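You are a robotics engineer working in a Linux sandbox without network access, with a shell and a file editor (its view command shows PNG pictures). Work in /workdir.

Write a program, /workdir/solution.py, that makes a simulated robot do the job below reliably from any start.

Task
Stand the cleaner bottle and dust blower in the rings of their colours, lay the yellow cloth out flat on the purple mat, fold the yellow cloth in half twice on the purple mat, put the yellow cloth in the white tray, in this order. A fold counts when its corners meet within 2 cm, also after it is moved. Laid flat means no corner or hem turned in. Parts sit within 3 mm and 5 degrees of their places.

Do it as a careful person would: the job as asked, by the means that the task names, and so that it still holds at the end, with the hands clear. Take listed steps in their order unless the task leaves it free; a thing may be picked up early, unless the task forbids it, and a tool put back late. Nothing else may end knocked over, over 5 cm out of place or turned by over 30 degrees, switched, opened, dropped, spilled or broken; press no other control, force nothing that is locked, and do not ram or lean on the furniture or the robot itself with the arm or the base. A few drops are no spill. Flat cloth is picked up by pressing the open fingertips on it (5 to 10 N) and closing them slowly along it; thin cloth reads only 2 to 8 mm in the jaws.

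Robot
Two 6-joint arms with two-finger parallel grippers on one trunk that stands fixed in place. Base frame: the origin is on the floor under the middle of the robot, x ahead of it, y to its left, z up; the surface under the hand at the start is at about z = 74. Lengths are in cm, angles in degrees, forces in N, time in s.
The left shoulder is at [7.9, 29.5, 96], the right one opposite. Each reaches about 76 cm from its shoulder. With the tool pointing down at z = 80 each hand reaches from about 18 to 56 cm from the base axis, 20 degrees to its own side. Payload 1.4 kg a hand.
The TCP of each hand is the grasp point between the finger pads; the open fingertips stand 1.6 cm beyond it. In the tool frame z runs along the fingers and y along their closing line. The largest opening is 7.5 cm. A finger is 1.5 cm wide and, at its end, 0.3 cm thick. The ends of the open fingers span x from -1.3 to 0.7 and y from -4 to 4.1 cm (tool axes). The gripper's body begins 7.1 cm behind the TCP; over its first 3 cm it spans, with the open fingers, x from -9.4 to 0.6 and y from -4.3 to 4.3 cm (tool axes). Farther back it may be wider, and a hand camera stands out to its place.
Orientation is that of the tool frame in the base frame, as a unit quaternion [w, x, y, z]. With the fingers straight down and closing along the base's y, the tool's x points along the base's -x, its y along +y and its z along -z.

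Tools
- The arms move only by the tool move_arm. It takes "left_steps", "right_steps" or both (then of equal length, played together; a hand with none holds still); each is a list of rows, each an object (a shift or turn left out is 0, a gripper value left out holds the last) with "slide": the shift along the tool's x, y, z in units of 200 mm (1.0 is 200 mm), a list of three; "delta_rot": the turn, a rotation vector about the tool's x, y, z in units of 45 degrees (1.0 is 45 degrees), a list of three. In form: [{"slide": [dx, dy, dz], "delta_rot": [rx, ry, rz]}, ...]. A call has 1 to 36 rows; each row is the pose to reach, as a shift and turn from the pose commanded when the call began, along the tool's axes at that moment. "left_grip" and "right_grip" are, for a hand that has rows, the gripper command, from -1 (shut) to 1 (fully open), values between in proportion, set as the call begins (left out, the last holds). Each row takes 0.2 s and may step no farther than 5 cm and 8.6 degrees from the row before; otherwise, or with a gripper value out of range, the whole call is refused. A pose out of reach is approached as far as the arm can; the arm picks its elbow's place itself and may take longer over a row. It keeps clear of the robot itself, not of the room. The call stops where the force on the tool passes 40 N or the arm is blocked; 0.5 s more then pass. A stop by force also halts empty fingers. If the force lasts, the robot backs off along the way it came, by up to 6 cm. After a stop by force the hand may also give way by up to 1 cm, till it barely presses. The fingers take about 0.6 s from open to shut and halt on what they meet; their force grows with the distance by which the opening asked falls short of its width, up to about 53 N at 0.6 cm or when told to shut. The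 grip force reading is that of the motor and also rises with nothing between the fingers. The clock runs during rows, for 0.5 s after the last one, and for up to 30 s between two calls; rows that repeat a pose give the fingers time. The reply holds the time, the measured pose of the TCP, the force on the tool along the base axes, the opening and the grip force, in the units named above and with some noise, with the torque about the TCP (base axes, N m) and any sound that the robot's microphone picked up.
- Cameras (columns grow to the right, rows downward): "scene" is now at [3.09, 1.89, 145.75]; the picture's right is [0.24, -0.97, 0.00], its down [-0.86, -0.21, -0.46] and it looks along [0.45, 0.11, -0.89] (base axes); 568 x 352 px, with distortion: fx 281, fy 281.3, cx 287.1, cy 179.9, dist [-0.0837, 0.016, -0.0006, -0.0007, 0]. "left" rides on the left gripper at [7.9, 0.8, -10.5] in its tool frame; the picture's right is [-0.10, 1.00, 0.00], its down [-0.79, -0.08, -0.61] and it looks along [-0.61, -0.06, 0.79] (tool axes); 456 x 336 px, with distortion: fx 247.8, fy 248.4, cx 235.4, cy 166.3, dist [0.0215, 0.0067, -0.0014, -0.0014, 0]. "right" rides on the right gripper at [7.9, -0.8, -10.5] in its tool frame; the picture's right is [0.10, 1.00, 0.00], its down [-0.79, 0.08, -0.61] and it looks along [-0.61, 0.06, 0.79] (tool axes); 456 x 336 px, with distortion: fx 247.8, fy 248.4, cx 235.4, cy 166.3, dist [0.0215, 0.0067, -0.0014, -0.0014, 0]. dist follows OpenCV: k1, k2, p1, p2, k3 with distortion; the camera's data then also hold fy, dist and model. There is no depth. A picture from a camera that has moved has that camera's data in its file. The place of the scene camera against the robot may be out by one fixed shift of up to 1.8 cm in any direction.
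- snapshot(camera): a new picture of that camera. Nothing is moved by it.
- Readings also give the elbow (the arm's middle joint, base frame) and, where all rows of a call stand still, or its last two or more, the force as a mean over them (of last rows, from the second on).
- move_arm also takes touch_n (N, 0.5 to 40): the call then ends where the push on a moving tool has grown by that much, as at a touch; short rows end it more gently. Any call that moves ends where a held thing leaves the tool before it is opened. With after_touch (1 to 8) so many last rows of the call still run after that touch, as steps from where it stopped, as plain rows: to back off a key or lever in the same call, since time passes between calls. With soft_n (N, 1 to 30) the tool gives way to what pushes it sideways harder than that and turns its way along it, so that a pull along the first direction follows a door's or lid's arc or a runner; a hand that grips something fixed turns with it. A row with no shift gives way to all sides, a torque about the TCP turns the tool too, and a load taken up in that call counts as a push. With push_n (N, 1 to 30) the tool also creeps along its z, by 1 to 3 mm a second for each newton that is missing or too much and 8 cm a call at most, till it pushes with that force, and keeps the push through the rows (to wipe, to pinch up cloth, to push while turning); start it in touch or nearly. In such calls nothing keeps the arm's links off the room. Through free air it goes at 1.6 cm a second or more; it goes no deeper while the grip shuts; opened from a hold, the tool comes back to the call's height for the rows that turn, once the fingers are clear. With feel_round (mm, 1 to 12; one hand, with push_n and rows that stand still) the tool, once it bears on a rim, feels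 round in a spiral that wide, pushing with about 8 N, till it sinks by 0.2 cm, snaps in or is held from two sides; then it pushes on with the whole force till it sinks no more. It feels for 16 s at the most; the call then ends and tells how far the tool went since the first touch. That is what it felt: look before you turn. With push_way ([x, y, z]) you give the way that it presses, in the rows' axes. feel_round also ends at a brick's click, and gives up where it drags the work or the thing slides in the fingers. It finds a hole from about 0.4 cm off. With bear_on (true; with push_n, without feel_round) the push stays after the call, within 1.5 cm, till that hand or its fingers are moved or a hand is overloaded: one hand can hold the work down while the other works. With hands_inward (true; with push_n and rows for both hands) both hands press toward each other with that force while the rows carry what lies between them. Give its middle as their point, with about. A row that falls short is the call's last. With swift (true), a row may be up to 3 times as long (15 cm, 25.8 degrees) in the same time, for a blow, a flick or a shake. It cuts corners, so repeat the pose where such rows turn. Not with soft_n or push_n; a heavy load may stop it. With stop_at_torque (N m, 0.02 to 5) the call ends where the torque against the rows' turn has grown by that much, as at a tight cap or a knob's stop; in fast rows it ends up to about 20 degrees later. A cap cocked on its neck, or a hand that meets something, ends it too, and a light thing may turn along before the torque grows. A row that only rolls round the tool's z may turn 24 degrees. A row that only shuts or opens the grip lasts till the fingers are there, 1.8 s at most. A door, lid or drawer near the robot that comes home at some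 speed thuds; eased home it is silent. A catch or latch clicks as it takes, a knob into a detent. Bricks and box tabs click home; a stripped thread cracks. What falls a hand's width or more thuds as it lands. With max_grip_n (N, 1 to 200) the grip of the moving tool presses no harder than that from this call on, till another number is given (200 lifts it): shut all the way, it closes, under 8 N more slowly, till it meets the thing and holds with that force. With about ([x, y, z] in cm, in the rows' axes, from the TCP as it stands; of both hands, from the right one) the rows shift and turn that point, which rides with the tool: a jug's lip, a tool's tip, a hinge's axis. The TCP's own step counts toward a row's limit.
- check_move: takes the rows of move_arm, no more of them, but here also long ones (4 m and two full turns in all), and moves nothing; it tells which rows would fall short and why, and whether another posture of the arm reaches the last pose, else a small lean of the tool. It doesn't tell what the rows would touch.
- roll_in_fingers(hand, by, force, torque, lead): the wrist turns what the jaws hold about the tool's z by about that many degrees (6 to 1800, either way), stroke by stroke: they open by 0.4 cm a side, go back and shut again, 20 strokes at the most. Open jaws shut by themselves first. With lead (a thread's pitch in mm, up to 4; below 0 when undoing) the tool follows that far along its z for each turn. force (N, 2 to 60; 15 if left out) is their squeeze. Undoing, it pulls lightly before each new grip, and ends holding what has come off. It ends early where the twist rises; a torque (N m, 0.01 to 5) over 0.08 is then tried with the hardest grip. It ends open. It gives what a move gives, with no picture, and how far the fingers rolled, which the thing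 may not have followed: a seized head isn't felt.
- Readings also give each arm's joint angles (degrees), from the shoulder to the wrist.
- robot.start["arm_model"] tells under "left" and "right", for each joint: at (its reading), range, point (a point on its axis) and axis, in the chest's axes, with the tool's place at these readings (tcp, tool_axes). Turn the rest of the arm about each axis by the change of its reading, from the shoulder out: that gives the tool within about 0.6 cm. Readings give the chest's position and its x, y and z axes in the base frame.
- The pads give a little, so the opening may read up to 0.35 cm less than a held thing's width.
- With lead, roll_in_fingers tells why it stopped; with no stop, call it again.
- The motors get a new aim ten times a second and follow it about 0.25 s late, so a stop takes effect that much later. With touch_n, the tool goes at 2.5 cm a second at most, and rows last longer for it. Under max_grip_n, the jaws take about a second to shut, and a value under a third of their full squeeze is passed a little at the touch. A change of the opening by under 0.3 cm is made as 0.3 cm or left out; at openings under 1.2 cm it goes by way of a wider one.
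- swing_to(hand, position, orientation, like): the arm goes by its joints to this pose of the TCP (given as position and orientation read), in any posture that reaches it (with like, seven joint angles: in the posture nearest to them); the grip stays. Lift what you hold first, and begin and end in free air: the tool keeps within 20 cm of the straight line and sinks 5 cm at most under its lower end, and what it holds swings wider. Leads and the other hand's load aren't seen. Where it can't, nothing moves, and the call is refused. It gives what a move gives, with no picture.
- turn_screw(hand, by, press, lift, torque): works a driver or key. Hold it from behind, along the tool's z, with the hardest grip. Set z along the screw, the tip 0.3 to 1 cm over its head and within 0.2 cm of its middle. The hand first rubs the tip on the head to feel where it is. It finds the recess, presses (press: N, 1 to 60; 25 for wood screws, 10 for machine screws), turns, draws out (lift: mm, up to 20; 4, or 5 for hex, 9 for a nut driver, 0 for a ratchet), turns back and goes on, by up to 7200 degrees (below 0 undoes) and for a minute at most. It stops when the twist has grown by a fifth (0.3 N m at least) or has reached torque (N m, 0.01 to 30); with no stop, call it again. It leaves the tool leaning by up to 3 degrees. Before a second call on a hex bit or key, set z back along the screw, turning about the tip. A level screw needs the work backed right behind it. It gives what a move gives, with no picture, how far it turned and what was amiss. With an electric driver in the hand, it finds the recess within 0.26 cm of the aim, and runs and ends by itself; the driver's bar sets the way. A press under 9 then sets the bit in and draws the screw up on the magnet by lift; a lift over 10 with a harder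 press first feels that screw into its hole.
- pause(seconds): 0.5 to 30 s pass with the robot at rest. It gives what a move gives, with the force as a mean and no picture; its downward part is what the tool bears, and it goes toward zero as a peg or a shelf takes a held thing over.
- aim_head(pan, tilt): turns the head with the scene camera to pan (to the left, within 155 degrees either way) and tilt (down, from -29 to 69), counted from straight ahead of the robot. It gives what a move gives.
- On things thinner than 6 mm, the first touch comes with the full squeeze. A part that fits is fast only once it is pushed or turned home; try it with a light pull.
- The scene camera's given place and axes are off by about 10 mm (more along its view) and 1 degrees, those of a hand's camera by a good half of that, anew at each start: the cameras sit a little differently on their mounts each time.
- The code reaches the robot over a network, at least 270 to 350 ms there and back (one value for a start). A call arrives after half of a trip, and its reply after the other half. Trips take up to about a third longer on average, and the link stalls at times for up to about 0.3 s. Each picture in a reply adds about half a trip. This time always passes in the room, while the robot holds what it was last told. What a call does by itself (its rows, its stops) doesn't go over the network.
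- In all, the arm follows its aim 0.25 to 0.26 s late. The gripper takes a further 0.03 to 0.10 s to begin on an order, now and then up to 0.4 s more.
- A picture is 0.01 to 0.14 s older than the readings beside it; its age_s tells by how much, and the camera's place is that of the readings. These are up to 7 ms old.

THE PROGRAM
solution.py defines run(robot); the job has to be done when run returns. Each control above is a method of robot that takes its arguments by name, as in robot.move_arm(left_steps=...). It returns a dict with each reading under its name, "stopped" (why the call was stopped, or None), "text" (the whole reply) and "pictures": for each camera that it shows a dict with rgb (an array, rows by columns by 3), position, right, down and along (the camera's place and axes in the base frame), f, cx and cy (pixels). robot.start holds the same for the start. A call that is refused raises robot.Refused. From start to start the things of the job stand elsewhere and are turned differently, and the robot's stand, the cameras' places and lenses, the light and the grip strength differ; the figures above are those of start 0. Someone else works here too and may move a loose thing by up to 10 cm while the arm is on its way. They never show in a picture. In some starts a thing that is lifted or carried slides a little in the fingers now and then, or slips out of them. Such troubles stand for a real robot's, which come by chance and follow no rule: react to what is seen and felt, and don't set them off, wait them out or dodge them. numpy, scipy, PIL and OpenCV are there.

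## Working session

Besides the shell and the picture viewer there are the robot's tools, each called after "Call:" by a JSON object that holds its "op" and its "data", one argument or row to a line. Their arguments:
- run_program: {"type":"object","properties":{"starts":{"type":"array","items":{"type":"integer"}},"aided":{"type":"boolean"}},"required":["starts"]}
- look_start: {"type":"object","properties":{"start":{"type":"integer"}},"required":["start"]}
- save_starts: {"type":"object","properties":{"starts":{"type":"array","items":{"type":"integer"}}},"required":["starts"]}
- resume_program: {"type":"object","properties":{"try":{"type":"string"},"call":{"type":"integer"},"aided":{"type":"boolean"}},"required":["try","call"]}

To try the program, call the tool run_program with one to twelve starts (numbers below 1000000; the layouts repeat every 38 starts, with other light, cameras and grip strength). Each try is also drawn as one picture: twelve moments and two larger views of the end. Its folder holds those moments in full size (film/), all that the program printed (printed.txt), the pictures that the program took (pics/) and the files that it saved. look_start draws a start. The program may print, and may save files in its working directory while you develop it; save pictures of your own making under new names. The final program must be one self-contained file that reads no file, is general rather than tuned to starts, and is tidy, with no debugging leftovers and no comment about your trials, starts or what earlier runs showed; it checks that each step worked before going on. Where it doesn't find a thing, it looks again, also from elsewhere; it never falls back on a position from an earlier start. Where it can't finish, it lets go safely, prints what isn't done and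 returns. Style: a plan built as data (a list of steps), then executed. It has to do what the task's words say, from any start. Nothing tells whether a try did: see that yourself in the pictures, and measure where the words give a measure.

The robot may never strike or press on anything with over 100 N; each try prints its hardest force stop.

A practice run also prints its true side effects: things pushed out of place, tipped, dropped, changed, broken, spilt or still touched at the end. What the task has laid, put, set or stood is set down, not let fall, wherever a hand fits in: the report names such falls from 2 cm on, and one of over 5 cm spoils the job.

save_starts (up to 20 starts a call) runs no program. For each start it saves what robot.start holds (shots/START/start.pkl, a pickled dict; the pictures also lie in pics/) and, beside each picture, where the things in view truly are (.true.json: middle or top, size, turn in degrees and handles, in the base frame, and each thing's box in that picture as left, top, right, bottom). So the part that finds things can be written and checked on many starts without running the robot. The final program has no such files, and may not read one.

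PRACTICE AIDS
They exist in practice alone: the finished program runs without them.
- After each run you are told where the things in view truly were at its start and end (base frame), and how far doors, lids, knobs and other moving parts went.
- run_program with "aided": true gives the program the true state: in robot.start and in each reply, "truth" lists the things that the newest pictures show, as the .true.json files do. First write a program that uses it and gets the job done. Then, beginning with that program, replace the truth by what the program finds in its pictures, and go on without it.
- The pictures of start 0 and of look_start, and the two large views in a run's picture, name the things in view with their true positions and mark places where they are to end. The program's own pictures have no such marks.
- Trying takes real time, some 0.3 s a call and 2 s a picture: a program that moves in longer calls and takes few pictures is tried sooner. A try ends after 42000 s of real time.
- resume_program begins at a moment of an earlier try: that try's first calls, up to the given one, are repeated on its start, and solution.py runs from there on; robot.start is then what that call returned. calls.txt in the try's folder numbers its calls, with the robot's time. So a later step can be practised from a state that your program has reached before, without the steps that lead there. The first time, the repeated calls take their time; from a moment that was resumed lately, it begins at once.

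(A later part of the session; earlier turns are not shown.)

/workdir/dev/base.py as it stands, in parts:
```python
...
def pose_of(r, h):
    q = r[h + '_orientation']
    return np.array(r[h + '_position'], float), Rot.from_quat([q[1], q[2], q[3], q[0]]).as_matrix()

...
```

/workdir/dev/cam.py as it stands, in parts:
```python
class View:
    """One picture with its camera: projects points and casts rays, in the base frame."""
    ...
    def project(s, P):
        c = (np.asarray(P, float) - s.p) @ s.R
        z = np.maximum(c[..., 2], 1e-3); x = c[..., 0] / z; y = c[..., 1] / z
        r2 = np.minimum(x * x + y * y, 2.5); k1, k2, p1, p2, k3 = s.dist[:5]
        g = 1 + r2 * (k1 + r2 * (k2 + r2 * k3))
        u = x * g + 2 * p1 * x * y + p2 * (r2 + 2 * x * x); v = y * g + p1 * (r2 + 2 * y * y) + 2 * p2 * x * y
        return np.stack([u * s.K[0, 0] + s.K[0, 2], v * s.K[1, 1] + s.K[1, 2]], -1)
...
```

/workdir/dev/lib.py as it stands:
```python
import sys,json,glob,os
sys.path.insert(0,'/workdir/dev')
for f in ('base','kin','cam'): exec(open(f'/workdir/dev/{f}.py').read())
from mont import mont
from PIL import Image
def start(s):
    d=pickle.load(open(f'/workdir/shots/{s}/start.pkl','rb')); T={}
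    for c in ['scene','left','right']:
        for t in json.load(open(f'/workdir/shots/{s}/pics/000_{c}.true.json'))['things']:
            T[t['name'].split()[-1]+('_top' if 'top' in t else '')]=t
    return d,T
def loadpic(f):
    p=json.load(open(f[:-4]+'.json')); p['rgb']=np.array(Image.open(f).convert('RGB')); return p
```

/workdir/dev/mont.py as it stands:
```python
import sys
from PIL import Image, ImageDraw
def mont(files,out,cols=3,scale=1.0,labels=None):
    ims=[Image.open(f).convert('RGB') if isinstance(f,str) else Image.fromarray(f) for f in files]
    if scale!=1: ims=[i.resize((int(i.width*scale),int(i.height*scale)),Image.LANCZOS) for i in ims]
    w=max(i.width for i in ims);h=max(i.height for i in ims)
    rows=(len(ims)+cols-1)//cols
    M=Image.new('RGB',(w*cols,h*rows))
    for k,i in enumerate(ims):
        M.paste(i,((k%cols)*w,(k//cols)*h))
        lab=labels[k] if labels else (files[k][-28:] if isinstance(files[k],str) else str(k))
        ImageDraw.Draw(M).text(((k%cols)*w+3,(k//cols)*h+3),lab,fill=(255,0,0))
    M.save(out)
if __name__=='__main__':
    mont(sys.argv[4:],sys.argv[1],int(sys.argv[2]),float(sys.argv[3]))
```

View /workdir/view/a.png

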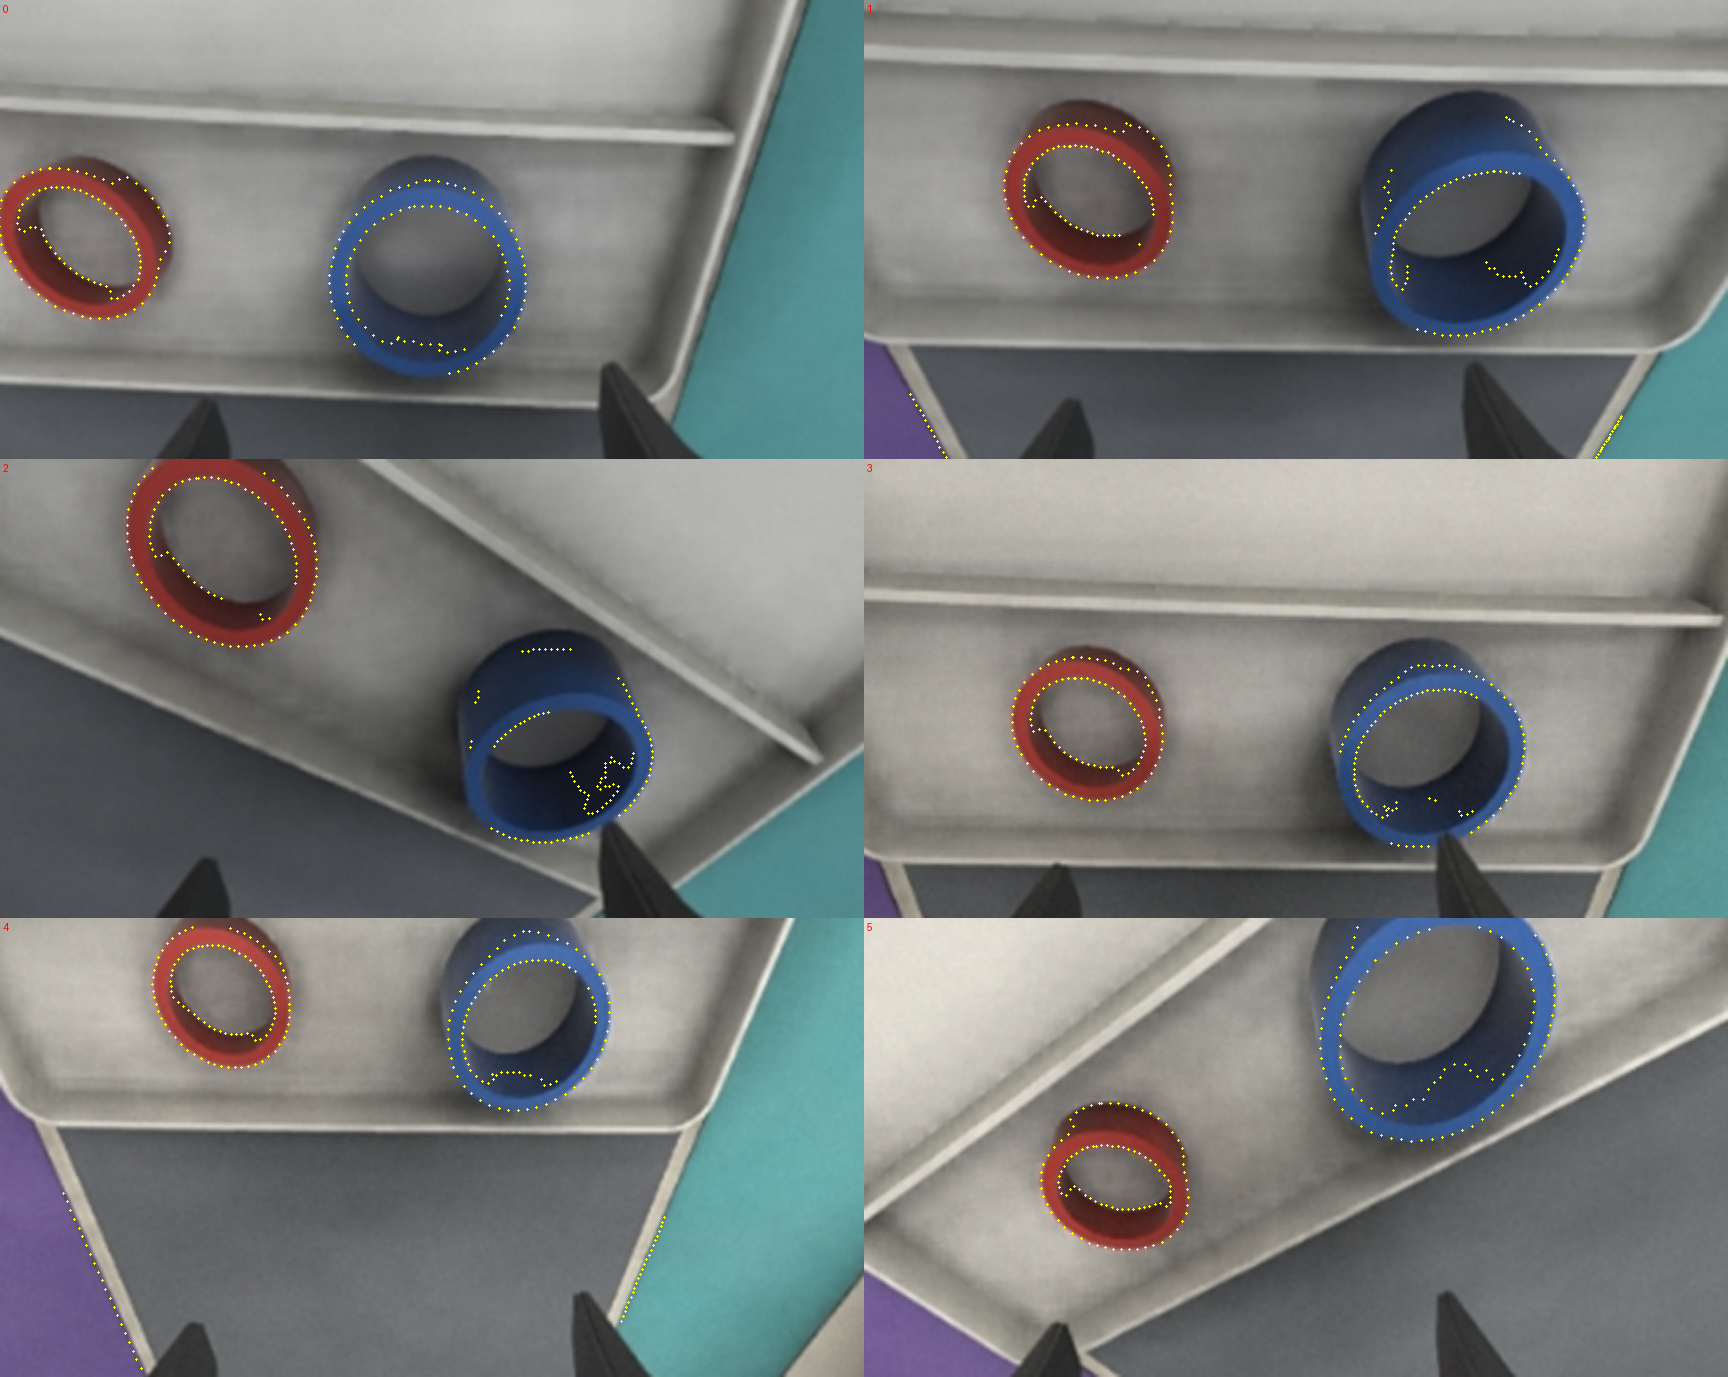

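```bash
cd /workdir; cat > dev/calib.py <<'EOF'
exec(open('dev/lib.py').read())
from scipy.ndimage import map_coordinates
from scipy.sparse import lil_matrix
from scipy.optimize._numdiff import approx_derivative, group_columns
import copy
obs=[]
for s in (7,16,1,17):
    d,T=start(s); log=pickle.load(open(f'runs/007_start{s}/log.pkl','rb')); c=np.array(T['tray']['centre']); my=T['mat_top']['top'][1]
    for n,kw,r in log:
        if 'left_position' in r: last=r
        if n=='snapshot' and kw['camera']=='left':
            v=View(r['pictures']['left']); f=cv2.GaussianBlur(v.rgb.astype(np.float32),(0,0),.7); R,G,B=cv2.split(f)
            H,S,V=cv2.split(cv2.cvtColor(f/255,cv2.COLOR_RGB2HSV))
            o=dict(s=s,v=v,c=c,my=my,r=last,img=dict(red=R-(G+B)/2,blue=B-R,redw=G,bluew=R,mat=G,teal=R))
            # first guess: shift so that the ring blobs match
            e=[]
            for name,g,m in (('red',c+[12.2,-5.2,0],(H<20)|(H>340)),('blue',c+[12.2,5,1],(H>200)&(H<232))):
                m=(m&(S>.45)&(V>.12)).astype(np.uint8); nn,lab,st,ce=cv2.connectedComponentsWithStats(m); u=v.project(g)
                k=1+np.argmin([np.linalg.norm(ce[i]-u)+1e3*(st[i,4]<100) for i in range(1,nn)])
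                if st[k,1]>1: e.append((g,st[k,:2]+st[k,2:4]/2))
            if len(e)<2: continue
            from scipy.optimize import least_squares
            def pr(x,v=v): 
                w=copy.copy(v); w.p=v.p+x[:3]; w.R=Rot.from_rotvec(x[3:],degrees=True).as_matrix()@v.R; return w
            o['pr']=pr
            o['e0']=least_squares(lambda x:np.r_[np.concatenate([pr(x).project(g)-u for g,u in e]),x/[.5,.5,.5,2,2,2]],np.zeros(6)).x
            obs.append(o)
th=np.linspace(0,2*np.pi,40,endpoint=False); U=np.c_[np.cos(th),np.sin(th),0*th]
def model(g,o):
    L=[]
    for name,gg in (('red',g[:5]),('blue',g[5:10])):
        cc=np.r_[o['c'][:2]+gg[:2],74.4]; up=np.array([0,0,gg[4]])
        L+=[(name,cc+up+U*gg[2],U,-1,'o'),(name,cc+up+U*gg[3],U,1,'i'),(name+'w',cc+U*gg[3],U,-1,(cc,gg[4],gg[3]))]
    xs=np.linspace(o['c'][0]+24,o['c'][0]+44,20); N=np.tile([0,1.,0],(20,1))
    L+=[('mat',np.c_[xs,0*xs+o['my']+24.6,0*xs+74],N,1,'l'),('teal',np.c_[xs,0*xs+o['my']+g[10],0*xs+74],N,-1,'l')]
    return L
def match(g,e,o,reach):
    w=o['pr'](e); M=[]
    for name,P,N,pol,kind in model(g,o):
        u=w.project(P); t=w.project(P+.01*np.cross([0,0,1],N))-u; n=np.c_[t[:,1],-t[:,0]]; n/=np.linalg.norm(n,axis=1)[:,None]+1e-9
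        n*=np.sign(np.sum(n*(w.project(P+.01*N)-u),1))[:,None]
        k=np.arange(-reach-.5,reach+.51,.25); S=u[:,None]+k[None,:,None]*n[:,None]
        val=map_coordinates(o['img'][name],[S[...,1],S[...,0]],order=1,mode='nearest'); gr=pol*(val[:,4:]-val[:,:-4]); j=gr.argmax(1)
        gm=gr.max(1); wt=np.clip(gr-.7*gm[:,None],0,None)*(np.abs(np.arange(gr.shape[1])[None]-j[:,None])<8); off=(wt*k[2:-2]).sum(1)/(wt.sum(1)+1e-9)
        ok=(gm>4)&(u[:,0]>5)&(u[:,0]<450)&(u[:,1]>4)&(u[:,1]<330)
        if isinstance(kind,tuple):
            cc,h,ri=kind; top=P+(w.p-P)*(h/(w.p[2]-74.4)); ok&=np.linalg.norm(top[:,:2]-cc[:2],axis=1)<ri-.3
        if kind=='l': ok&=gm>12
        M.append((u+n*off[:,None],n,ok))
    o['M']=M
def res1(g,e,o):
    w=o['pr'](e)
    return np.concatenate([(np.sum((w.project(m[1])-u)*n,1)*ok)*(.5 if m[4]=='l' else 1) for m,(u,n,ok) in zip(model(g,o),o['M'])]+[e/np.array([1,1,1,4,4,4])*.5])
def res(x): return np.concatenate([res1(x[:11],x[11+6*i:17+6*i],o) for i,o in enumerate(obs)])
x=np.r_[12.2,-5.2,2.05,1.65,1.4,12.2,5.0,2.75,2.35,3.2,52.4,np.concatenate([o['e0'] for o in obs])]
n=6*40+40+6; S=lil_matrix((n*len(obs),len(x)),dtype=int)
for i in range(len(obs)): S[i*n:i*n+n,:11]=1; S[i*n:i*n+n,11+6*i:17+6*i]=1
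S=S.tocsr(); grp=group_columns(S)
for it,(sc,reach) in enumerate([(4,10),(3,8),(2,6),(2,6),(1,5),(1,4),(1,4),(.6,3),(.6,3),(.6,3),(.6,3),(.6,3)]):
    for i,o in enumerate(obs): match(x[:11],x[11+6*i:17+6*i],o,reach)
    for _ in range(2):
        r=res(x); J=approx_derivative(res,x,sparsity=(S,grp),abs_step=1e-4,method='2-point'); w=1/(1+(r/sc)**2)
        Hh=(J.T@J.multiply(w[:,None])).toarray(); D=1e-2*np.ones(len(x)); D[:11]=1e9 if it<3 else 1e-2
        x=x-np.linalg.solve(Hh+np.diag(D),J.T@(w*r))
r=res(x); print(x[:11].round(2),np.median(np.abs(r[r!=0])))
sd=np.sqrt(np.diag(np.linalg.inv(Hh)))*.6; print(sd[:11].round(2))
for i,o in enumerate(obs):
    e=x[11+6*i:17+6*i]; p,R=pose_of(o['r'],'left'); v=o['v']; Rr=Rot.from_rotvec(e[3:],degrees=True).as_matrix()
    tcp=v.p+e[:3]+Rr@(p-v.p); r=res1(x[:11],e,o)
    print(o['s'],p.round(0),np.round(o['r']['left_joint angles']).astype(int)[[0,1,3,4,5,6]],'rot',e[3:].round(1),'tcp',(tcp-p).round(2),'sd',sd[14+6*i:17+6*i].round(1), np.median(np.abs(r[r!=0])).round(2))
EOF
python3 dev/calib.py
```

```text
[12.82 -5.11  2.16  1.7   1.44 12.82  4.94  2.67  2.2   3.16 52.43] 0.1086429063324698
[0.22 0.06 0.02 0.01 0.01 0.22 0.13 0.02 0.02 0.02 0.2 ]
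7 [44. 42. 97.] [-17  40  52  87  90  -7] rot [-1.3  1.8 -2.5] tcp [ 1.11  0.01 -0.78] sd [0.2 0.3 0.1] 0.25
7 [46. 42. 90.] [-16  45  61  75  90  -6] rot [-1.2  1.8 -2.4] tcp [ 0.98 -0.06 -0.87] sd [0.2 0.3 0.1] 0.11
7 [48. 42. 85.] [-15  52  59  69  90  -6] rot [-1.2  1.7 -2.4] tcp [ 0.94 -0.06 -0.9 ] sd [0.2 0.2 0.1] 0.09
7 [48. 42. 82.] [-15  54  62  64  90  -6] rot [-1.3  1.7 -2.4] tcp [ 0.96 -0.05 -0.94] sd [0.1 0.2 0.1] 0.13
7 [48. 47. 85.] [-21  57  49  73  90 -11] rot [-1.5  1.4 -2.5] tcp [ 1.02 -0.17 -0.99] sd [0.1 0.2 0.1] 0.09
7 [47. 37. 85.] [-9 49 66 66 90  0] rot [-1.   2.  -2.6] tcp [ 0.96 -0.13 -1.01] sd [0.1 0.2 0.1] 0.09
7 [44. 42. 85.] [-16  54  57  80  91  -6] rot [-1.7  1.3 -2.2] tcp [ 0.92 -0.13 -0.84] sd [0.3 0.3 0.2] 0.1
7 [48. 42. 85.] [-16  36  86  43  89  -6] rot [-0.5  2.  -2.5] tcp [ 1.02 -0.06 -1.03] sd [0.1 0.2 0.1] 0.08
7 [48. 42. 92.] [-16  33  75  57  89  -6] rot [-0.4  2.2 -2.4] tcp [ 1.09 -0.04 -1.02] sd [0.1 0.2 0.1] 0.08
7 [43. 42. 85.] [-19  16 120  15  86  -8] rot [ 0.2  1.9 -2.5] tcp [ 1.21 -0.27 -1.03] sd [0.1 0.2 0.1] 0.18
7 [48. 42. 85.] [-15  52  60  68  90  -6] rot [-1.2  1.7 -2.7] tcp [ 1.05 -0.27 -0.93] sd [0.2 0.2 0.1] 0.09
16 [43. 42. 97.] [-17  39  53  87  90  -7] rot [ 1.9  1.1 -2. ] tcp [ 0.5   0.72 -0.29] sd [0.2 0.4 0.1] 0.24
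16 [45. 42. 91.] [-16  44  61  75  90  -6] rot [ 1.9  0.9 -2. ] tcp [ 0.34  0.65 -0.4 ] sd [0.2 0.3 0.1] 0.09
16 [48. 42. 85.] [-15  51  60  69  90  -6] rot [ 1.9  0.7 -2. ] tcp [ 0.3   0.62 -0.52] sd [0.2 0.2 0.1] 0.08
16 [48. 42. 82.] [-15  53  63  64  90  -5] rot [ 1.9  0.7 -2. ] tcp [ 0.29  0.66 -0.51] sd [0.1 0.2 0.1] 0.11
16 [48. 47. 85.] [-21  58  47  75  90 -11] rot [ 1.7  0.8 -2.1] tcp [ 0.36  0.58 -0.55] sd [0.1 0.2 0.1] 0.1
16 [48. 37. 85.] [-9 50 62 68 90  0] rot [ 2.1  0.6 -2.2] tcp [ 0.36  0.47 -0.63] sd [0.1 0.2 0.1] 0.1
16 [44. 42. 85.] [-16  55  55  81  91  -6] rot [ 1.2  0.3 -2.6] tcp [ 0.38  0.75 -0.56] sd [0.2 0.3 0.2] 0.11
16 [48. 42. 85.] [-16  36  86  43  89  -6] rot [ 2.2  0.8 -1.4] tcp [ 0.3   0.62 -0.53] sd [0.1 0.2 0.1] 0.1
16 [48. 42. 92.] [-16  33  76  57  89  -6] rot [ 2.3  1.  -1.4] tcp [ 0.39  0.64 -0.49] sd [0.1 0.2 0.1] 0.08
16 [43. 42. 85.] [-19  16 120  15  86  -7] rot [ 2.4  0.8 -0.9] tcp [ 0.35  0.52 -0.46] sd [0.1 0.1 0.1] 0.15
16 [48. 42. 85.] [-15  52  59  69  90  -6] rot [ 1.9  0.7 -2.3] tcp [ 0.41  0.43 -0.52] sd [0.2 0.2 0.1] 0.08
1 [44. 37. 97.] [-10  36  59  85  90  -1] rot [-0.9  1.4  2.8] tcp [-1.    0.1   1.83] sd [0.2 0.3 0.1] 0.23
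1 [46. 37. 90.] [-10  41  66  72  90   0] rot [-0.9  1.   3. ] tcp [-1.15  0.29  1.73] sd [0.2 0.2 0.1] 0.08
1 [48. 37. 85.] [-10  49  65  66  90   0] rot [-1.   0.9  3. ] tcp [-1.16  0.33  1.66] sd [0.2 0.2 0.1] 0.08
1 [48. 37. 82.] [-9 51 68 61 90  1] rot [-1.   0.8  2.9] tcp [-1.16  0.35  1.62] sd [0.1 0.2 0.1] 0.1
1 [48. 42. 85.] [-15  52  59  68  90  -5] rot [-1.2  0.6  2.9] tcp [-1.13  0.27  1.62] sd [0.1 0.2 0.1] 0.08
1 [48. 32. 85.] [-3 48 67 66 90  6] rot [-0.8  1.   2.8] tcp [-1.16  0.22  1.58] sd [0.2 0.3 0.1] 0.07
1 [44. 37. 85.] [-10  52  62  77  90   0] rot [-0.5  0.5  3. ] tcp [-0.64  0.34  1.98] sd [0.3 0.3 0.2] 0.09
1 [48. 37. 85.] [-10  34  90  41  90   0] rot [-1.6  0.8  2.6] tcp [-1.61  0.19  1.01] sd [0.1 0.1 0.1] 0.09
1 [48. 37. 92.] [-10  31  79  55  90   0] rot [-1.6  1.   2.6] tcp [-1.63  0.19  1.08] sd [0.1 0.2 0.1] 0.06
1 [48. 37. 85.] [ -9  24 109  17  90   1] rot [-2.2  0.7  2.2] tcp [-1.8   0.16  0.31] sd [0.1 0.1 0.1] 0.1
1 [43. 37. 85.] [-10  14 123  14  90   0] rot [-2.1  0.6  2. ] tcp [-1.77 -0.01  0.34] sd [0.1 0.1 0.1] 0.14
1 [48. 37. 85.] [-9 34 89 44 97 29] rot [-1.3  0.4  2.6] tcp [-1.3  -0.9   1.05] sd [0.1 0.1 0.1] 0.09
1 [48. 37. 85.] [-10  34  88  45  82 -33] rot [-1.8  1.4  2.5] tcp [-1.2   1.37  1.04] sd [0.1 0.1 0.1] 0.07
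1 [47. 37. 85.] [ -4  38  83  58  90 -74] rot [-1.1  1.4  2.9] tcp [0.22 1.89 1.43] sd [0.1 0.2 0.1] 0.12
1 [48. 37. 85.] [-10  49  65  66  90   0] rot [-1.   0.9  2.7] tcp [-1.13  0.14  1.64] sd [0.2 0.2 0.1] 0.07
17 [43. 42. 98.] [-16  39  53  88  90 -10] rot [ 1.2  0.  -2.6] tcp [-0.18 -0.28 -0.25] sd [0.2 0.3 0.1] 0.33
17 [45. 42. 91.] [-16  42  63  74  90  -9] rot [ 1.4 -0.  -2.5] tcp [-0.29 -0.39 -0.35] sd [0.2 0.3 0.2] 0.19
17 [47. 42. 86.] [-15  49  63  68  90  -8] rot [ 1.4 -0.1 -2.5] tcp [-0.33 -0.42 -0.42] sd [0.2 0.3 0.2] 0.13
17 [47. 42. 83.] [-15  51  66  63  90  -8] rot [ 1.8 -0.1 -2.1] tcp [-0.32 -0.47 -0.43] sd [0.3 0.3 0.2] 0.12
17 [48. 47. 86.] [-21  55  52  73  90 -13] rot [ 1.3 -0.1 -2.6] tcp [-0.24 -0.43 -0.48] sd [0.1 0.2 0.1] 0.09
17 [47. 37. 86.] [-9 46 68 66 90 -2] rot [ 1.5 -0.3 -2.5] tcp [-0.28 -0.53 -0.53] sd [0.1 0.2 0.1] 0.13
17 [43. 42. 86.] [-16  52  60  79  92  -8] rot [ 1.1 -0.4 -2.6] tcp [-0.22 -0.49 -0.29] sd [0.3 0.3 0.3] 0.18
17 [47. 42. 86.] [-16  34  88  43  88  -9] rot [ 2.   0.1 -2.1] tcp [-0.27 -0.47 -0.58] sd [0.1 0.2 0.2] 0.14
17 [47. 42. 93.] [-16  31  77  57  88  -9] rot [ 2.   0.2 -2. ] tcp [-0.22 -0.39 -0.49] sd [0.1 0.2 0.1] 0.14
17 [47. 42. 86.] [-17  23 108  19  85  -9] rot [ 2.3 -0.1 -1.6] tcp [-0.19 -0.59 -0.68] sd [0.1 0.1 0.1] 0.15
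17 [42. 42. 86.] [-20  14 121  16  84 -11] rot [ 2.3  0.1 -1.6] tcp [-0.18 -0.52 -0.62] sd [0.1 0.2 0.2] 0.4
17 [47. 42. 86.] [-16  34  88  44  95  20] rot [ 1.9  0.4 -2. ] tcp [-0.17 -0.68 -0.51] sd [0.1 0.1 0.1] 0.12
17 [47. 42. 86.] [-16  35  86  48  80 -43] rot [ 1.6 -0.5 -2.2] tcp [-0.2  -0.09 -0.57] sd [0.1 0.1 0.1] 0.09
17 [46. 42. 86.] [-10  37  84  59  90 -83] rot [ 0.7 -0.5 -2.5] tcp [ 0.12  0.28 -0.29] sd [0.1 0.2 0.1] 0.14
17 [47. 42. 86.] [-15  49  63  68  90  -9] rot [ 1.4 -0.2 -2.7] tcp [-0.25 -0.58 -0.4 ] sd [0.2 0.3 0.2] 0.12
```

```bash
cd /workdir; mkdir -p src; cat > src/10_geometry.py <<'EOF'
import math

import cv2
import numpy as np
from scipy.ndimage import map_coordinates
from scipy.optimize import least_squares
from scipy.spatial.transform import Rotation

HANDS = ("left", "right")
UP = np.array([0.0, 0.0, 1.0])
FINGERS_DOWN = np.diag([-1.0, 1.0, -1.0])
TIP = 1.6             # the fingertips stand this far beyond the TCP
JAWS = 7.5            # largest opening


class Trouble(Exception):
    """A step cannot be finished."""


# ---------------------------------------------------------------- geometry

def turn(vector):
    """Rotation matrix of a rotation vector in degrees."""
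    return Rotation.from_rotvec(np.array(vector, float), degrees=True).as_matrix()


def turn_of(matrix):
    return Rotation.from_matrix(matrix).as_rotvec(degrees=True)


def unit(v):
    v = np.asarray(v, float)
    return v / (np.linalg.norm(v, axis=-1, keepdims=True) + 1e-12)


def length(v):
    return np.linalg.norm(v, axis=-1)


def heading(degrees):
    return np.array([math.cos(math.radians(degrees)), math.sin(math.radians(degrees))])


def bearing(v):
    return math.degrees(math.atan2(v[1], v[0]))


def wrap(degrees, period=360.0):
    return (degrees + period / 2) % period - period / 2


def left_of(v):
    v = np.asarray(v, float)
    return np.stack([-v[..., 1], v[..., 0]], -1)


def at(xy, z):
    xy = np.asarray(xy, float)[..., :2]
    return np.concatenate([xy, np.broadcast_to(z, xy.shape[:-1])[..., None]], -1)


def facing(yaw, lean=0.0, roll=0.0):
    """Tool axes with the camera looking along yaw and the fingers leaning that way from straight down."""
    return turn([0, 0, yaw]) @ turn([0, -lean, 0]) @ FINGERS_DOWN @ turn([0, 0, roll])


def other(hand):
    return HANDS[hand == "left"]


class Linkage:
    """Closed-form kinematics of one arm, with its lengths taken from the arm model."""

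    JOINTS = [0, 1, 3, 4, 5, 6]

    def __init__(self, model, chest):
        points = np.array(model["point"], float)[self.JOINTS] + chest
        axes = unit(np.array(model["axis"], float)[self.JOINTS])
        self.limits = np.array(model["range"], float)[self.JOINTS]
        self.base = points[0, :2]
        self.sign = np.sign(axes[0, 2])
        self.shoulder = np.array([length(points[1, :2] - self.base), points[1, 2]])
        self.upper = length(points[2] - points[1])
        self.fore = length(points[3] - points[2])
        reading = np.array(model["at"], float)[self.JOINTS]
        out = at(heading(self.sign * reading[0]), 0)
        forearm = points[3] - points[2]
        self.crook = reading[1] + reading[2] - math.degrees(math.atan2(forearm @ out, forearm[2]))
        wrist = points[4] + axes[4] * ((points[3] - points[4]) @ axes[4])
        self.link = length(wrist - points[3])
        self.wrist = np.array(model["tool_axes"], float) @ (wrist - chest - model["tcp"])

    def chain(self, q):
        """Shoulder, elbow and both wrist joints, then the TCP and the tool axes."""
        yaw = self.sign * q[0]
        out = at(heading(yaw), 0)
        joints = [at(self.base, self.shoulder[1]) + out * self.shoulder[0]]
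        pitch = q[1] + q[2] + q[3]
        for size, angle in ((self.upper, q[1]), (self.fore, q[1] + q[2] - self.crook), (self.link, pitch)):
            joints.append(joints[-1] + size * (out * math.sin(math.radians(angle)) + UP * math.cos(math.radians(angle))))
        first, second, third = turn([[0, 0, yaw], [0, pitch - 180, 0], [self.sign * (90 - q[4]), 0, 0]])
        axes = first @ second @ third @ FINGERS_DOWN @ turn([0, 0, self.sign * q[5]])
        return np.array(joints), joints[-1] - axes @ self.wrist, axes

    def forward(self, q):
        return self.chain(q)[1:]

    def inverse(self, position, axes):
        """Joint angles for a tool pose; a negative elbow angle says that it is too far away."""
        wrist = position + axes @ self.wrist
        yaw = bearing(wrist[:2] - self.base)
        out = at(heading(yaw), 0)
        along = axes[:, 2]
        pitch = math.atan2(along @ out, along[2]) % (2 * math.pi)
        swing = math.degrees(math.asin(np.clip(along[:2] @ left_of(out), -1, 1)))
        r = length(wrist[:2] - self.base) - self.shoulder[0] - self.link * math.sin(pitch)
        z = wrist[2] - self.shoulder[1] - self.link * math.cos(pitch)
        cosine = (r * r + z * z - self.upper ** 2 - self.fore ** 2) / (2 * self.upper * self.fore)
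        bend = math.acos(min(max(cosine, -1), 1))
        shoulder = math.degrees(math.atan2(r, z) - math.atan2(self.fore * math.sin(bend), self.upper + self.fore * math.cos(bend)))
        elbow = math.degrees(bend) + self.crook - 200 * max(cosine - 1, 0)
        back = out * math.cos(pitch) - UP * math.sin(pitch)
        roll = math.degrees(math.atan2(-(back @ axes[:, 1]), back @ axes[:, 0]))
        return np.array([self.sign * yaw, shoulder, elbow, math.degrees(pitch) - shoulder - elbow,
                         90 - self.sign * swing, self.sign * roll])

    def slack(self, q):
        """Degrees left before a joint ends or the elbow is straight."""
        return min((q - self.limits[:, 0]).min(), (self.limits[:, 1] - q).min(), q[2] - self.crook - 12)


class View:
    """A picture with its camera: projects points of the room and casts rays through pixels."""

    def __init__(self, picture):
        self.rgb = np.asarray(picture["rgb"])
        self.given = (np.array(picture["position"], float),
                      Rotation.from_matrix(np.array([picture[k] for k in ("right", "down", "along")], float).T).as_matrix())
        self.position, self.axes = self.given
        self.focal = picture["f"]
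        self.lens = np.array([[picture["f"], 0, picture["cx"]], [0, picture.get("fy", picture["f"]), picture["cy"]], [0, 0, 1.0]])
        self.distortion = np.array(picture.get("dist", np.zeros(5)), float)
        self.smooth = cv2.GaussianBlur(self.rgb.astype(np.float32), (0, 0), 0.7)
        self.hue, self.saturation, self.value = cv2.split(cv2.cvtColor(self.smooth / 255, cv2.COLOR_RGB2HSV))

    def project(self, points):
        local = (np.asarray(points, float) - self.position) @ self.axes
        x, y = np.moveaxis(local[..., :2] / np.maximum(local[..., 2:], 1e-3), -1, 0)
        r2 = np.minimum(x * x + y * y, 2.5)
        k1, k2, p1, p2, k3 = self.distortion
        gain = 1 + r2 * (k1 + r2 * (k2 + r2 * k3))
        u = x * gain + 2 * p1 * x * y + p2 * (r2 + 2 * x * x)
        v = y * gain + p1 * (r2 + 2 * y * y) + 2 * p2 * x * y
        return np.stack([u, v], -1) * self.lens.diagonal()[:2] + self.lens[:2, 2]

    def local_rays(self, pixels):
        pixels = np.asarray(pixels, float)
        if not pixels.size:
            return np.zeros((0, 3))
        flat = cv2.undistortPointsIter(pixels.reshape(-1, 1, 2), self.lens, self.distortion, None, None,
                                       (cv2.TERM_CRITERIA_COUNT, 12, 0))
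        return unit(at(flat.reshape(pixels.shape), 1.0))

    def rays(self, pixels):
        return self.local_rays(pixels) @ self.axes.T

    def on_plane(self, pixels, z):
        rays = self.rays(pixels)
        return self.position + rays * ((z - self.position[2]) / np.minimum(rays[..., 2:], -1e-3))

    def shows(self, pixels, margin=2):
        height, width = self.hue.shape
        return np.all((pixels >= margin) & (pixels <= np.array([width, height]) - 1 - margin), -1)


def sample(image, pixels):
    return map_coordinates(np.asarray(image, np.float32), [pixels[..., 1], pixels[..., 0]], order=1, mode="nearest")
EOF
cat > src/20_rig.py <<'EOF'


# ---------------------------------------------------------------- the robot

class Arm:
    """One arm: its linkage, its calibration and the pose that it was last told."""

    def __init__(self, hand, start):
        self.hand = hand
        self.linkage = Linkage(start["arm_model"][hand], np.array(start["chest position"], float))
        self.offsets = np.zeros(6)
        self.take(start)
        self.told = self.read
        self.adrift = False

    def take(self, reply):
        w, x, y, z = reply[self.hand + "_orientation"]
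        self.read = np.array(reply[self.hand + "_position"], float), Rotation.from_quat([x, y, z, w]).as_matrix()
        self.joints = self.linkage.inverse(*self.read)
        self.gap = reply[self.hand + "_finger_gap"]
        self.force = np.array(reply.get(self.hand + "_mean force", reply[self.hand + "_ft_force"]), float)

    @property
    def pose(self):
        """Where the tool truly is."""
        return self.linkage.forward(self.joints + self.offsets)

    @property
    def goal(self):
        """Where the tool would truly be if it had followed its last command exactly."""
        return self.linkage.forward(self.linkage.inverse(*self.told) + self.offsets)

    def command_for(self, pose):
        q = self.linkage.inverse(*pose)
        if q[2] <= self.linkage.crook:
            return pose
        return self.linkage.forward(q - self.offsets)

    def slack(self, pose):
        return self.linkage.slack(self.linkage.inverse(*pose) - self.offsets)

    def bearing_to(self, point):
        return bearing(np.asarray(point)[:2] - self.linkage.base)


def between(a, b, share):
    return a[0] + (b[0] - a[0]) * share, a[1] @ turn(turn_of(a[1].T @ b[1]) * share)


class Rig:
    """The robot, moved by true poses in the base frame."""

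    def __init__(self, robot):
        self.robot = robot
        self.arms = {hand: Arm(hand, robot.start) for hand in HANDS}

    def call(self, name, **arguments):
        reply = getattr(self.robot, name)(**arguments)
        if "left_position" in reply:
            for arm in self.arms.values():
                arm.take(reply)
        return reply

    def rows(self, ways, step):
        """Cuts each hand's way points into rows, the same number for both hands."""
        rows = {hand: [] for hand in ways}
        here = {hand: self.arms[hand].goal for hand in ways}
        for leg in zip(*ways.values()):
            count = max(max(length(b[0] - a[0]) / step, length(turn_of(a[1].T @ b[1])) / 7.5)
                        for a, b in zip(here.values(), leg))
            count = max(1, math.ceil(count))
            for hand, pose in zip(ways, leg):
                rows[hand] += [between(here[hand], pose, (i + 1) / count) for i in range(count)]
                here[hand] = pose
        return rows

    def move(self, ways, step=3.5, hold=0, opening=None, **options):
        """Moves the hands through their way points, step cm a row; says whether they got through."""
        ways = {hand: way if isinstance(way, list) else [way] for hand, way in ways.items()}
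        rows = {hand: [self.arms[hand].command_for(pose) for pose in poses + poses[-1:] * hold]
                for hand, poses in self.rows(ways, step).items()}
        for first in range(0, len(next(iter(rows.values()))), 36):
            arguments = dict(options)
            for hand, poses in rows.items():
                position, axes = self.arms[hand].told
                arguments[hand + "_steps"] = [{"slide": ((p - position) @ axes / 20).tolist(),
                                               "delta_rot": (turn_of(axes.T @ a) / 45).tolist()}
                                              for p, a in poses[first:first + 36]]
                if opening is not None:
                    arguments[hand + "_grip"] = 2 * opening / JAWS - 1
            reply = self.call("move_arm", **arguments)
            for hand, poses in rows.items():
                arm = self.arms[hand]
                arm.told = poses[first:first + 36][-1]
                yielding = bool(reply["stopped"]) or "push_n" in options or "soft_n" in options
                if yielding or arm.adrift or length(arm.read[0] - arm.told[0]) > 2.5:
                    arm.told = arm.read
                arm.adrift = yielding
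            if reply["stopped"]:
                return False
        return True
EOF
cat > dev/hooks.py <<'EOF'


import pickle, time
LOG = []
_call = Rig.call
def _logged(self, name, **kw):
    t0 = time.time()
    r = _call(self, name, **kw)
    LOG.append((name, {k: (v if not k.endswith('_steps') else len(v)) for k, v in kw.items()}, {k: v for k, v in r.items() if k != 'text'}, time.time() - t0))
    if r.get('stopped'): print('   STOPPED', len(LOG), r['stopped'][:150])
    return r
Rig.call = _logged
def truth(robot, key, top=False):
    for r in [l[2] for l in LOG[::-1]] + [robot.start]:
        for t in r.get('truth', []):
            if key in t['name'] and ('top' in t) == top: return t
def dump(robot, extra=None):
    pickle.dump(dict(start=robot.start, log=LOG, extra=extra), open('log.pkl', 'wb'))
EOF
cat > dev/e4.py <<'EOF'
def run(robot):
    import os
    print(os.getcwd(), os.path.exists('/workdir/dev'), os.cpu_count())
    rig = Rig(robot); rng = np.random.default_rng(1)
    try:
        mat = np.array(truth(robot, 'mat', True)['top']); things = [np.array(truth(robot, k)['centre']) for k in ('bottle', 'blower')]
        park = {'left': (np.array([22, 38, 100.]), facing(10, 0)), 'right': (np.array([22, -33, 100.]), facing(0, 0))}
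        rig.move({h: [(at(rig.arms[h].pose[0], 99), rig.arms[h].pose[1]), park[h]] for h in HANDS})
        rig.call('aim_head', pan=bearing(mat), tilt=60)
        for h in HANDS: rig.call('snapshot', camera=h)
        rig.call('snapshot', camera='scene')
        for h in HANDS:
            a = rig.arms[h]; n = 0
            while n < 16:
                low = n >= 10
                p = np.array([rng.uniform(28, 60), mat[1] + rng.uniform(-24, 24), rng.uniform(80, 84) if low else rng.uniform(95, 108)])
                R = facing(a.bearing_to(p) * .5 + rng.uniform(-50, 50), rng.uniform(-10, 30), 0)
                if a.slack((p, R)) < 6: continue
                if low:
                    if min(length(t[:2] - (p + R @ o)[:2]) for t in things for o in ([0, 0, 0], [8, 0, -10], [-5, 0, -7])) < 11 or a.slack((at(p, 96), R)) < 3: continue
                    rig.move({h: [(at(p, 96), R), (p, R)]}, hold=1)
                else:
                    rig.move({h: (p, R)}, hold=1)
                rig.call('snapshot', camera=h)
                if low:
                    if n % 2:
                        rig.move({h: (at(p, 78), R)}, opening=0)
                        rig.call('snapshot', camera=h)
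                        rig.move({h: (at(p, 73), R)}, step=.4, touch_n=5)
                        rig.call('snapshot', camera='scene')
                    rig.move({h: (at(p, 96), R)}, opening=JAWS)
                n += 1
            rig.move({h: park[h]})
    finally:
        dump(robot)
EOF
cat > dev/lib.py <<'EOF'
import sys,json,glob,os,pickle
sys.path.insert(0,'/workdir/dev')
for f in sorted(glob.glob('/workdir/src/*.py')): exec(compile(open(f).read(),f,'exec'))
from mont import mont
from PIL import Image
np.set_printoptions(suppress=True,linewidth=200,precision=2)
def start(s):
    d=pickle.load(open(f'/workdir/shots/{s}/start.pkl','rb')); T={}
    for c in ['scene','left','right']:
        for t in json.load(open(f'/workdir/shots/{s}/pics/000_{c}.true.json'))['things']:
            T[t['name'].split()[-1]+('_top' if 'top' in t else '')]=t
    return d,T
def loadpic(f):
    p=json.load(open(f[:-4]+'.json')); p['rgb']=np.array(Image.open(f).convert('RGB')); return p
def loadrun(d): return pickle.load(open(f'/workdir/runs/{d}/log.pkl','rb'))
EOF
cat > dev/t.py <<'EOF'
exec(open('dev/lib.py').read())
for s in (0,14,3):
    d,T=start(s)
    for h in HANDS:
        a=Arm(h,d); L=a.linkage; print(L.shoulder,L.upper,L.fore,L.crook,L.link,L.wrist,a.joints,d[h+'_joint angles'])
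log=pickle.load(open('runs/005_start0/log.pkl','rb'))
d,T=start(0)
for h in HANDS:
  a=Arm(h,d)
  for n,kw,r in log[:14]:
    if 'left_position' in r:
        a.take(r); print(a.joints-np.array(r[h+'_joint angles'])[L.JOINTS], a.pose[0]-a.read[0], turn_of(a.pose[1].T@a.read[1]))
EOF
python3 dev/t.py; cat src/10_geometry.py src/20_rig.py dev/hooks.py dev/e4.py > solution.py
```

```text
[ 2.01 96.01] 26.40407165571249 25.223588166634812 13.741685299150333 7.403482016957606 [ -4.4   -0.   -16.63] [14.63 11.05 97.07 71.6  90.31 14.28] [14.6, 11.2, 0.0, 96.9, 71.7, 90.3, 14.3]
[ 2.   96.01] 26.400488631841643 25.224880574543853 13.760382646319698 7.394985630135964 [ -4.4    0.01 -16.63] [31.41 16.3  90.53 72.63 89.79 31.07] [31.4, 16.4, 0.0, 90.4, 72.7, 89.7, 31.1]
[ 2.   96.01] 26.3999943181812 25.221599869952737 13.770975383674696 7.408650381747175 [ -4.4    0.01 -16.63] [51.55 31.82 68.28 79.53 89.71 51.2 ] [51.6, 32.0, 0.0, 68.1, 79.7, 89.7, 51.2]
[ 2.   96.01] 26.396100090733103 25.222200538414562 13.768783299948566 7.401089118450197 [ -4.39  -0.   -16.63] [-24.5    4.63  95.59  79.64  90.31 -24.16] [-24.4, 4.6, 0.0, 95.6, 79.6, 90.4, -24.0]
[ 2. 96.] 26.397206291575625 25.230515254350237 13.772098004394849 7.405468774584951 [ -4.4    0.01 -16.63] [20.5  19.71 85.97 74.09 89.72 20.16] [20.5, 19.7, 0.0, 86.0, 74.1, 89.7, 20.2]
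[ 2.01 96.  ] 26.39861549399892 25.23412372165913 13.754311153066979 7.397501405913816 [ -4.41   0.   -16.63] [19.43 18.16 88.05 73.65 90.29 19.09] [19.4, 18.2, 0.0, 88.0, 73.7, 90.2, 19.2]
[ 0.03  0.08 -0.03  0.09  0.06  0.06] [-0. -0.  0.] [-0. -0.  0.]
[-0.01 -0.3   0.51 -0.33  0.08 -0.05] [-0. -0.  0.] [-0. -0.  0.]
[-0.05 -0.09  0.06 -0.01 -0.04 -0.01] [ 0. -0.  0.] [ 0.  0. -0.]
[-0.02  0.    0.   -0.04 -0.06 -0.12] [ 0. -0.  0.] [ 0. -0. -0.]
[ 0.04 -0.02  0.03  0.05  0.07 -0.08] [ 0. -0.  0.] [-0. -0. -0.]
[ 0.02 -0.01  0.09  0.03 -0.02  0.08] [-0. -0.  0.] [-0. -0.  0.]
[ 0.01  0.04  0.01 -0.02 -0.03  0.07] [-0.  0.  0.] [-0. -0. -0.]
[ 0.01  0.08 -0.06  0.01 -0.03  0.06] [ 0. -0.  0.] [-0.  0.  0.]
[ 0.01 -0.    0.16 -0.14 -0.02  0.07] [ 0. -0.  0.] [-0. -0. -0.]
[ 0.01 -0.07  0.13 -0.15 -0.02  0.07] [0. 0. 0.] [ 0.  0. -0.]
```

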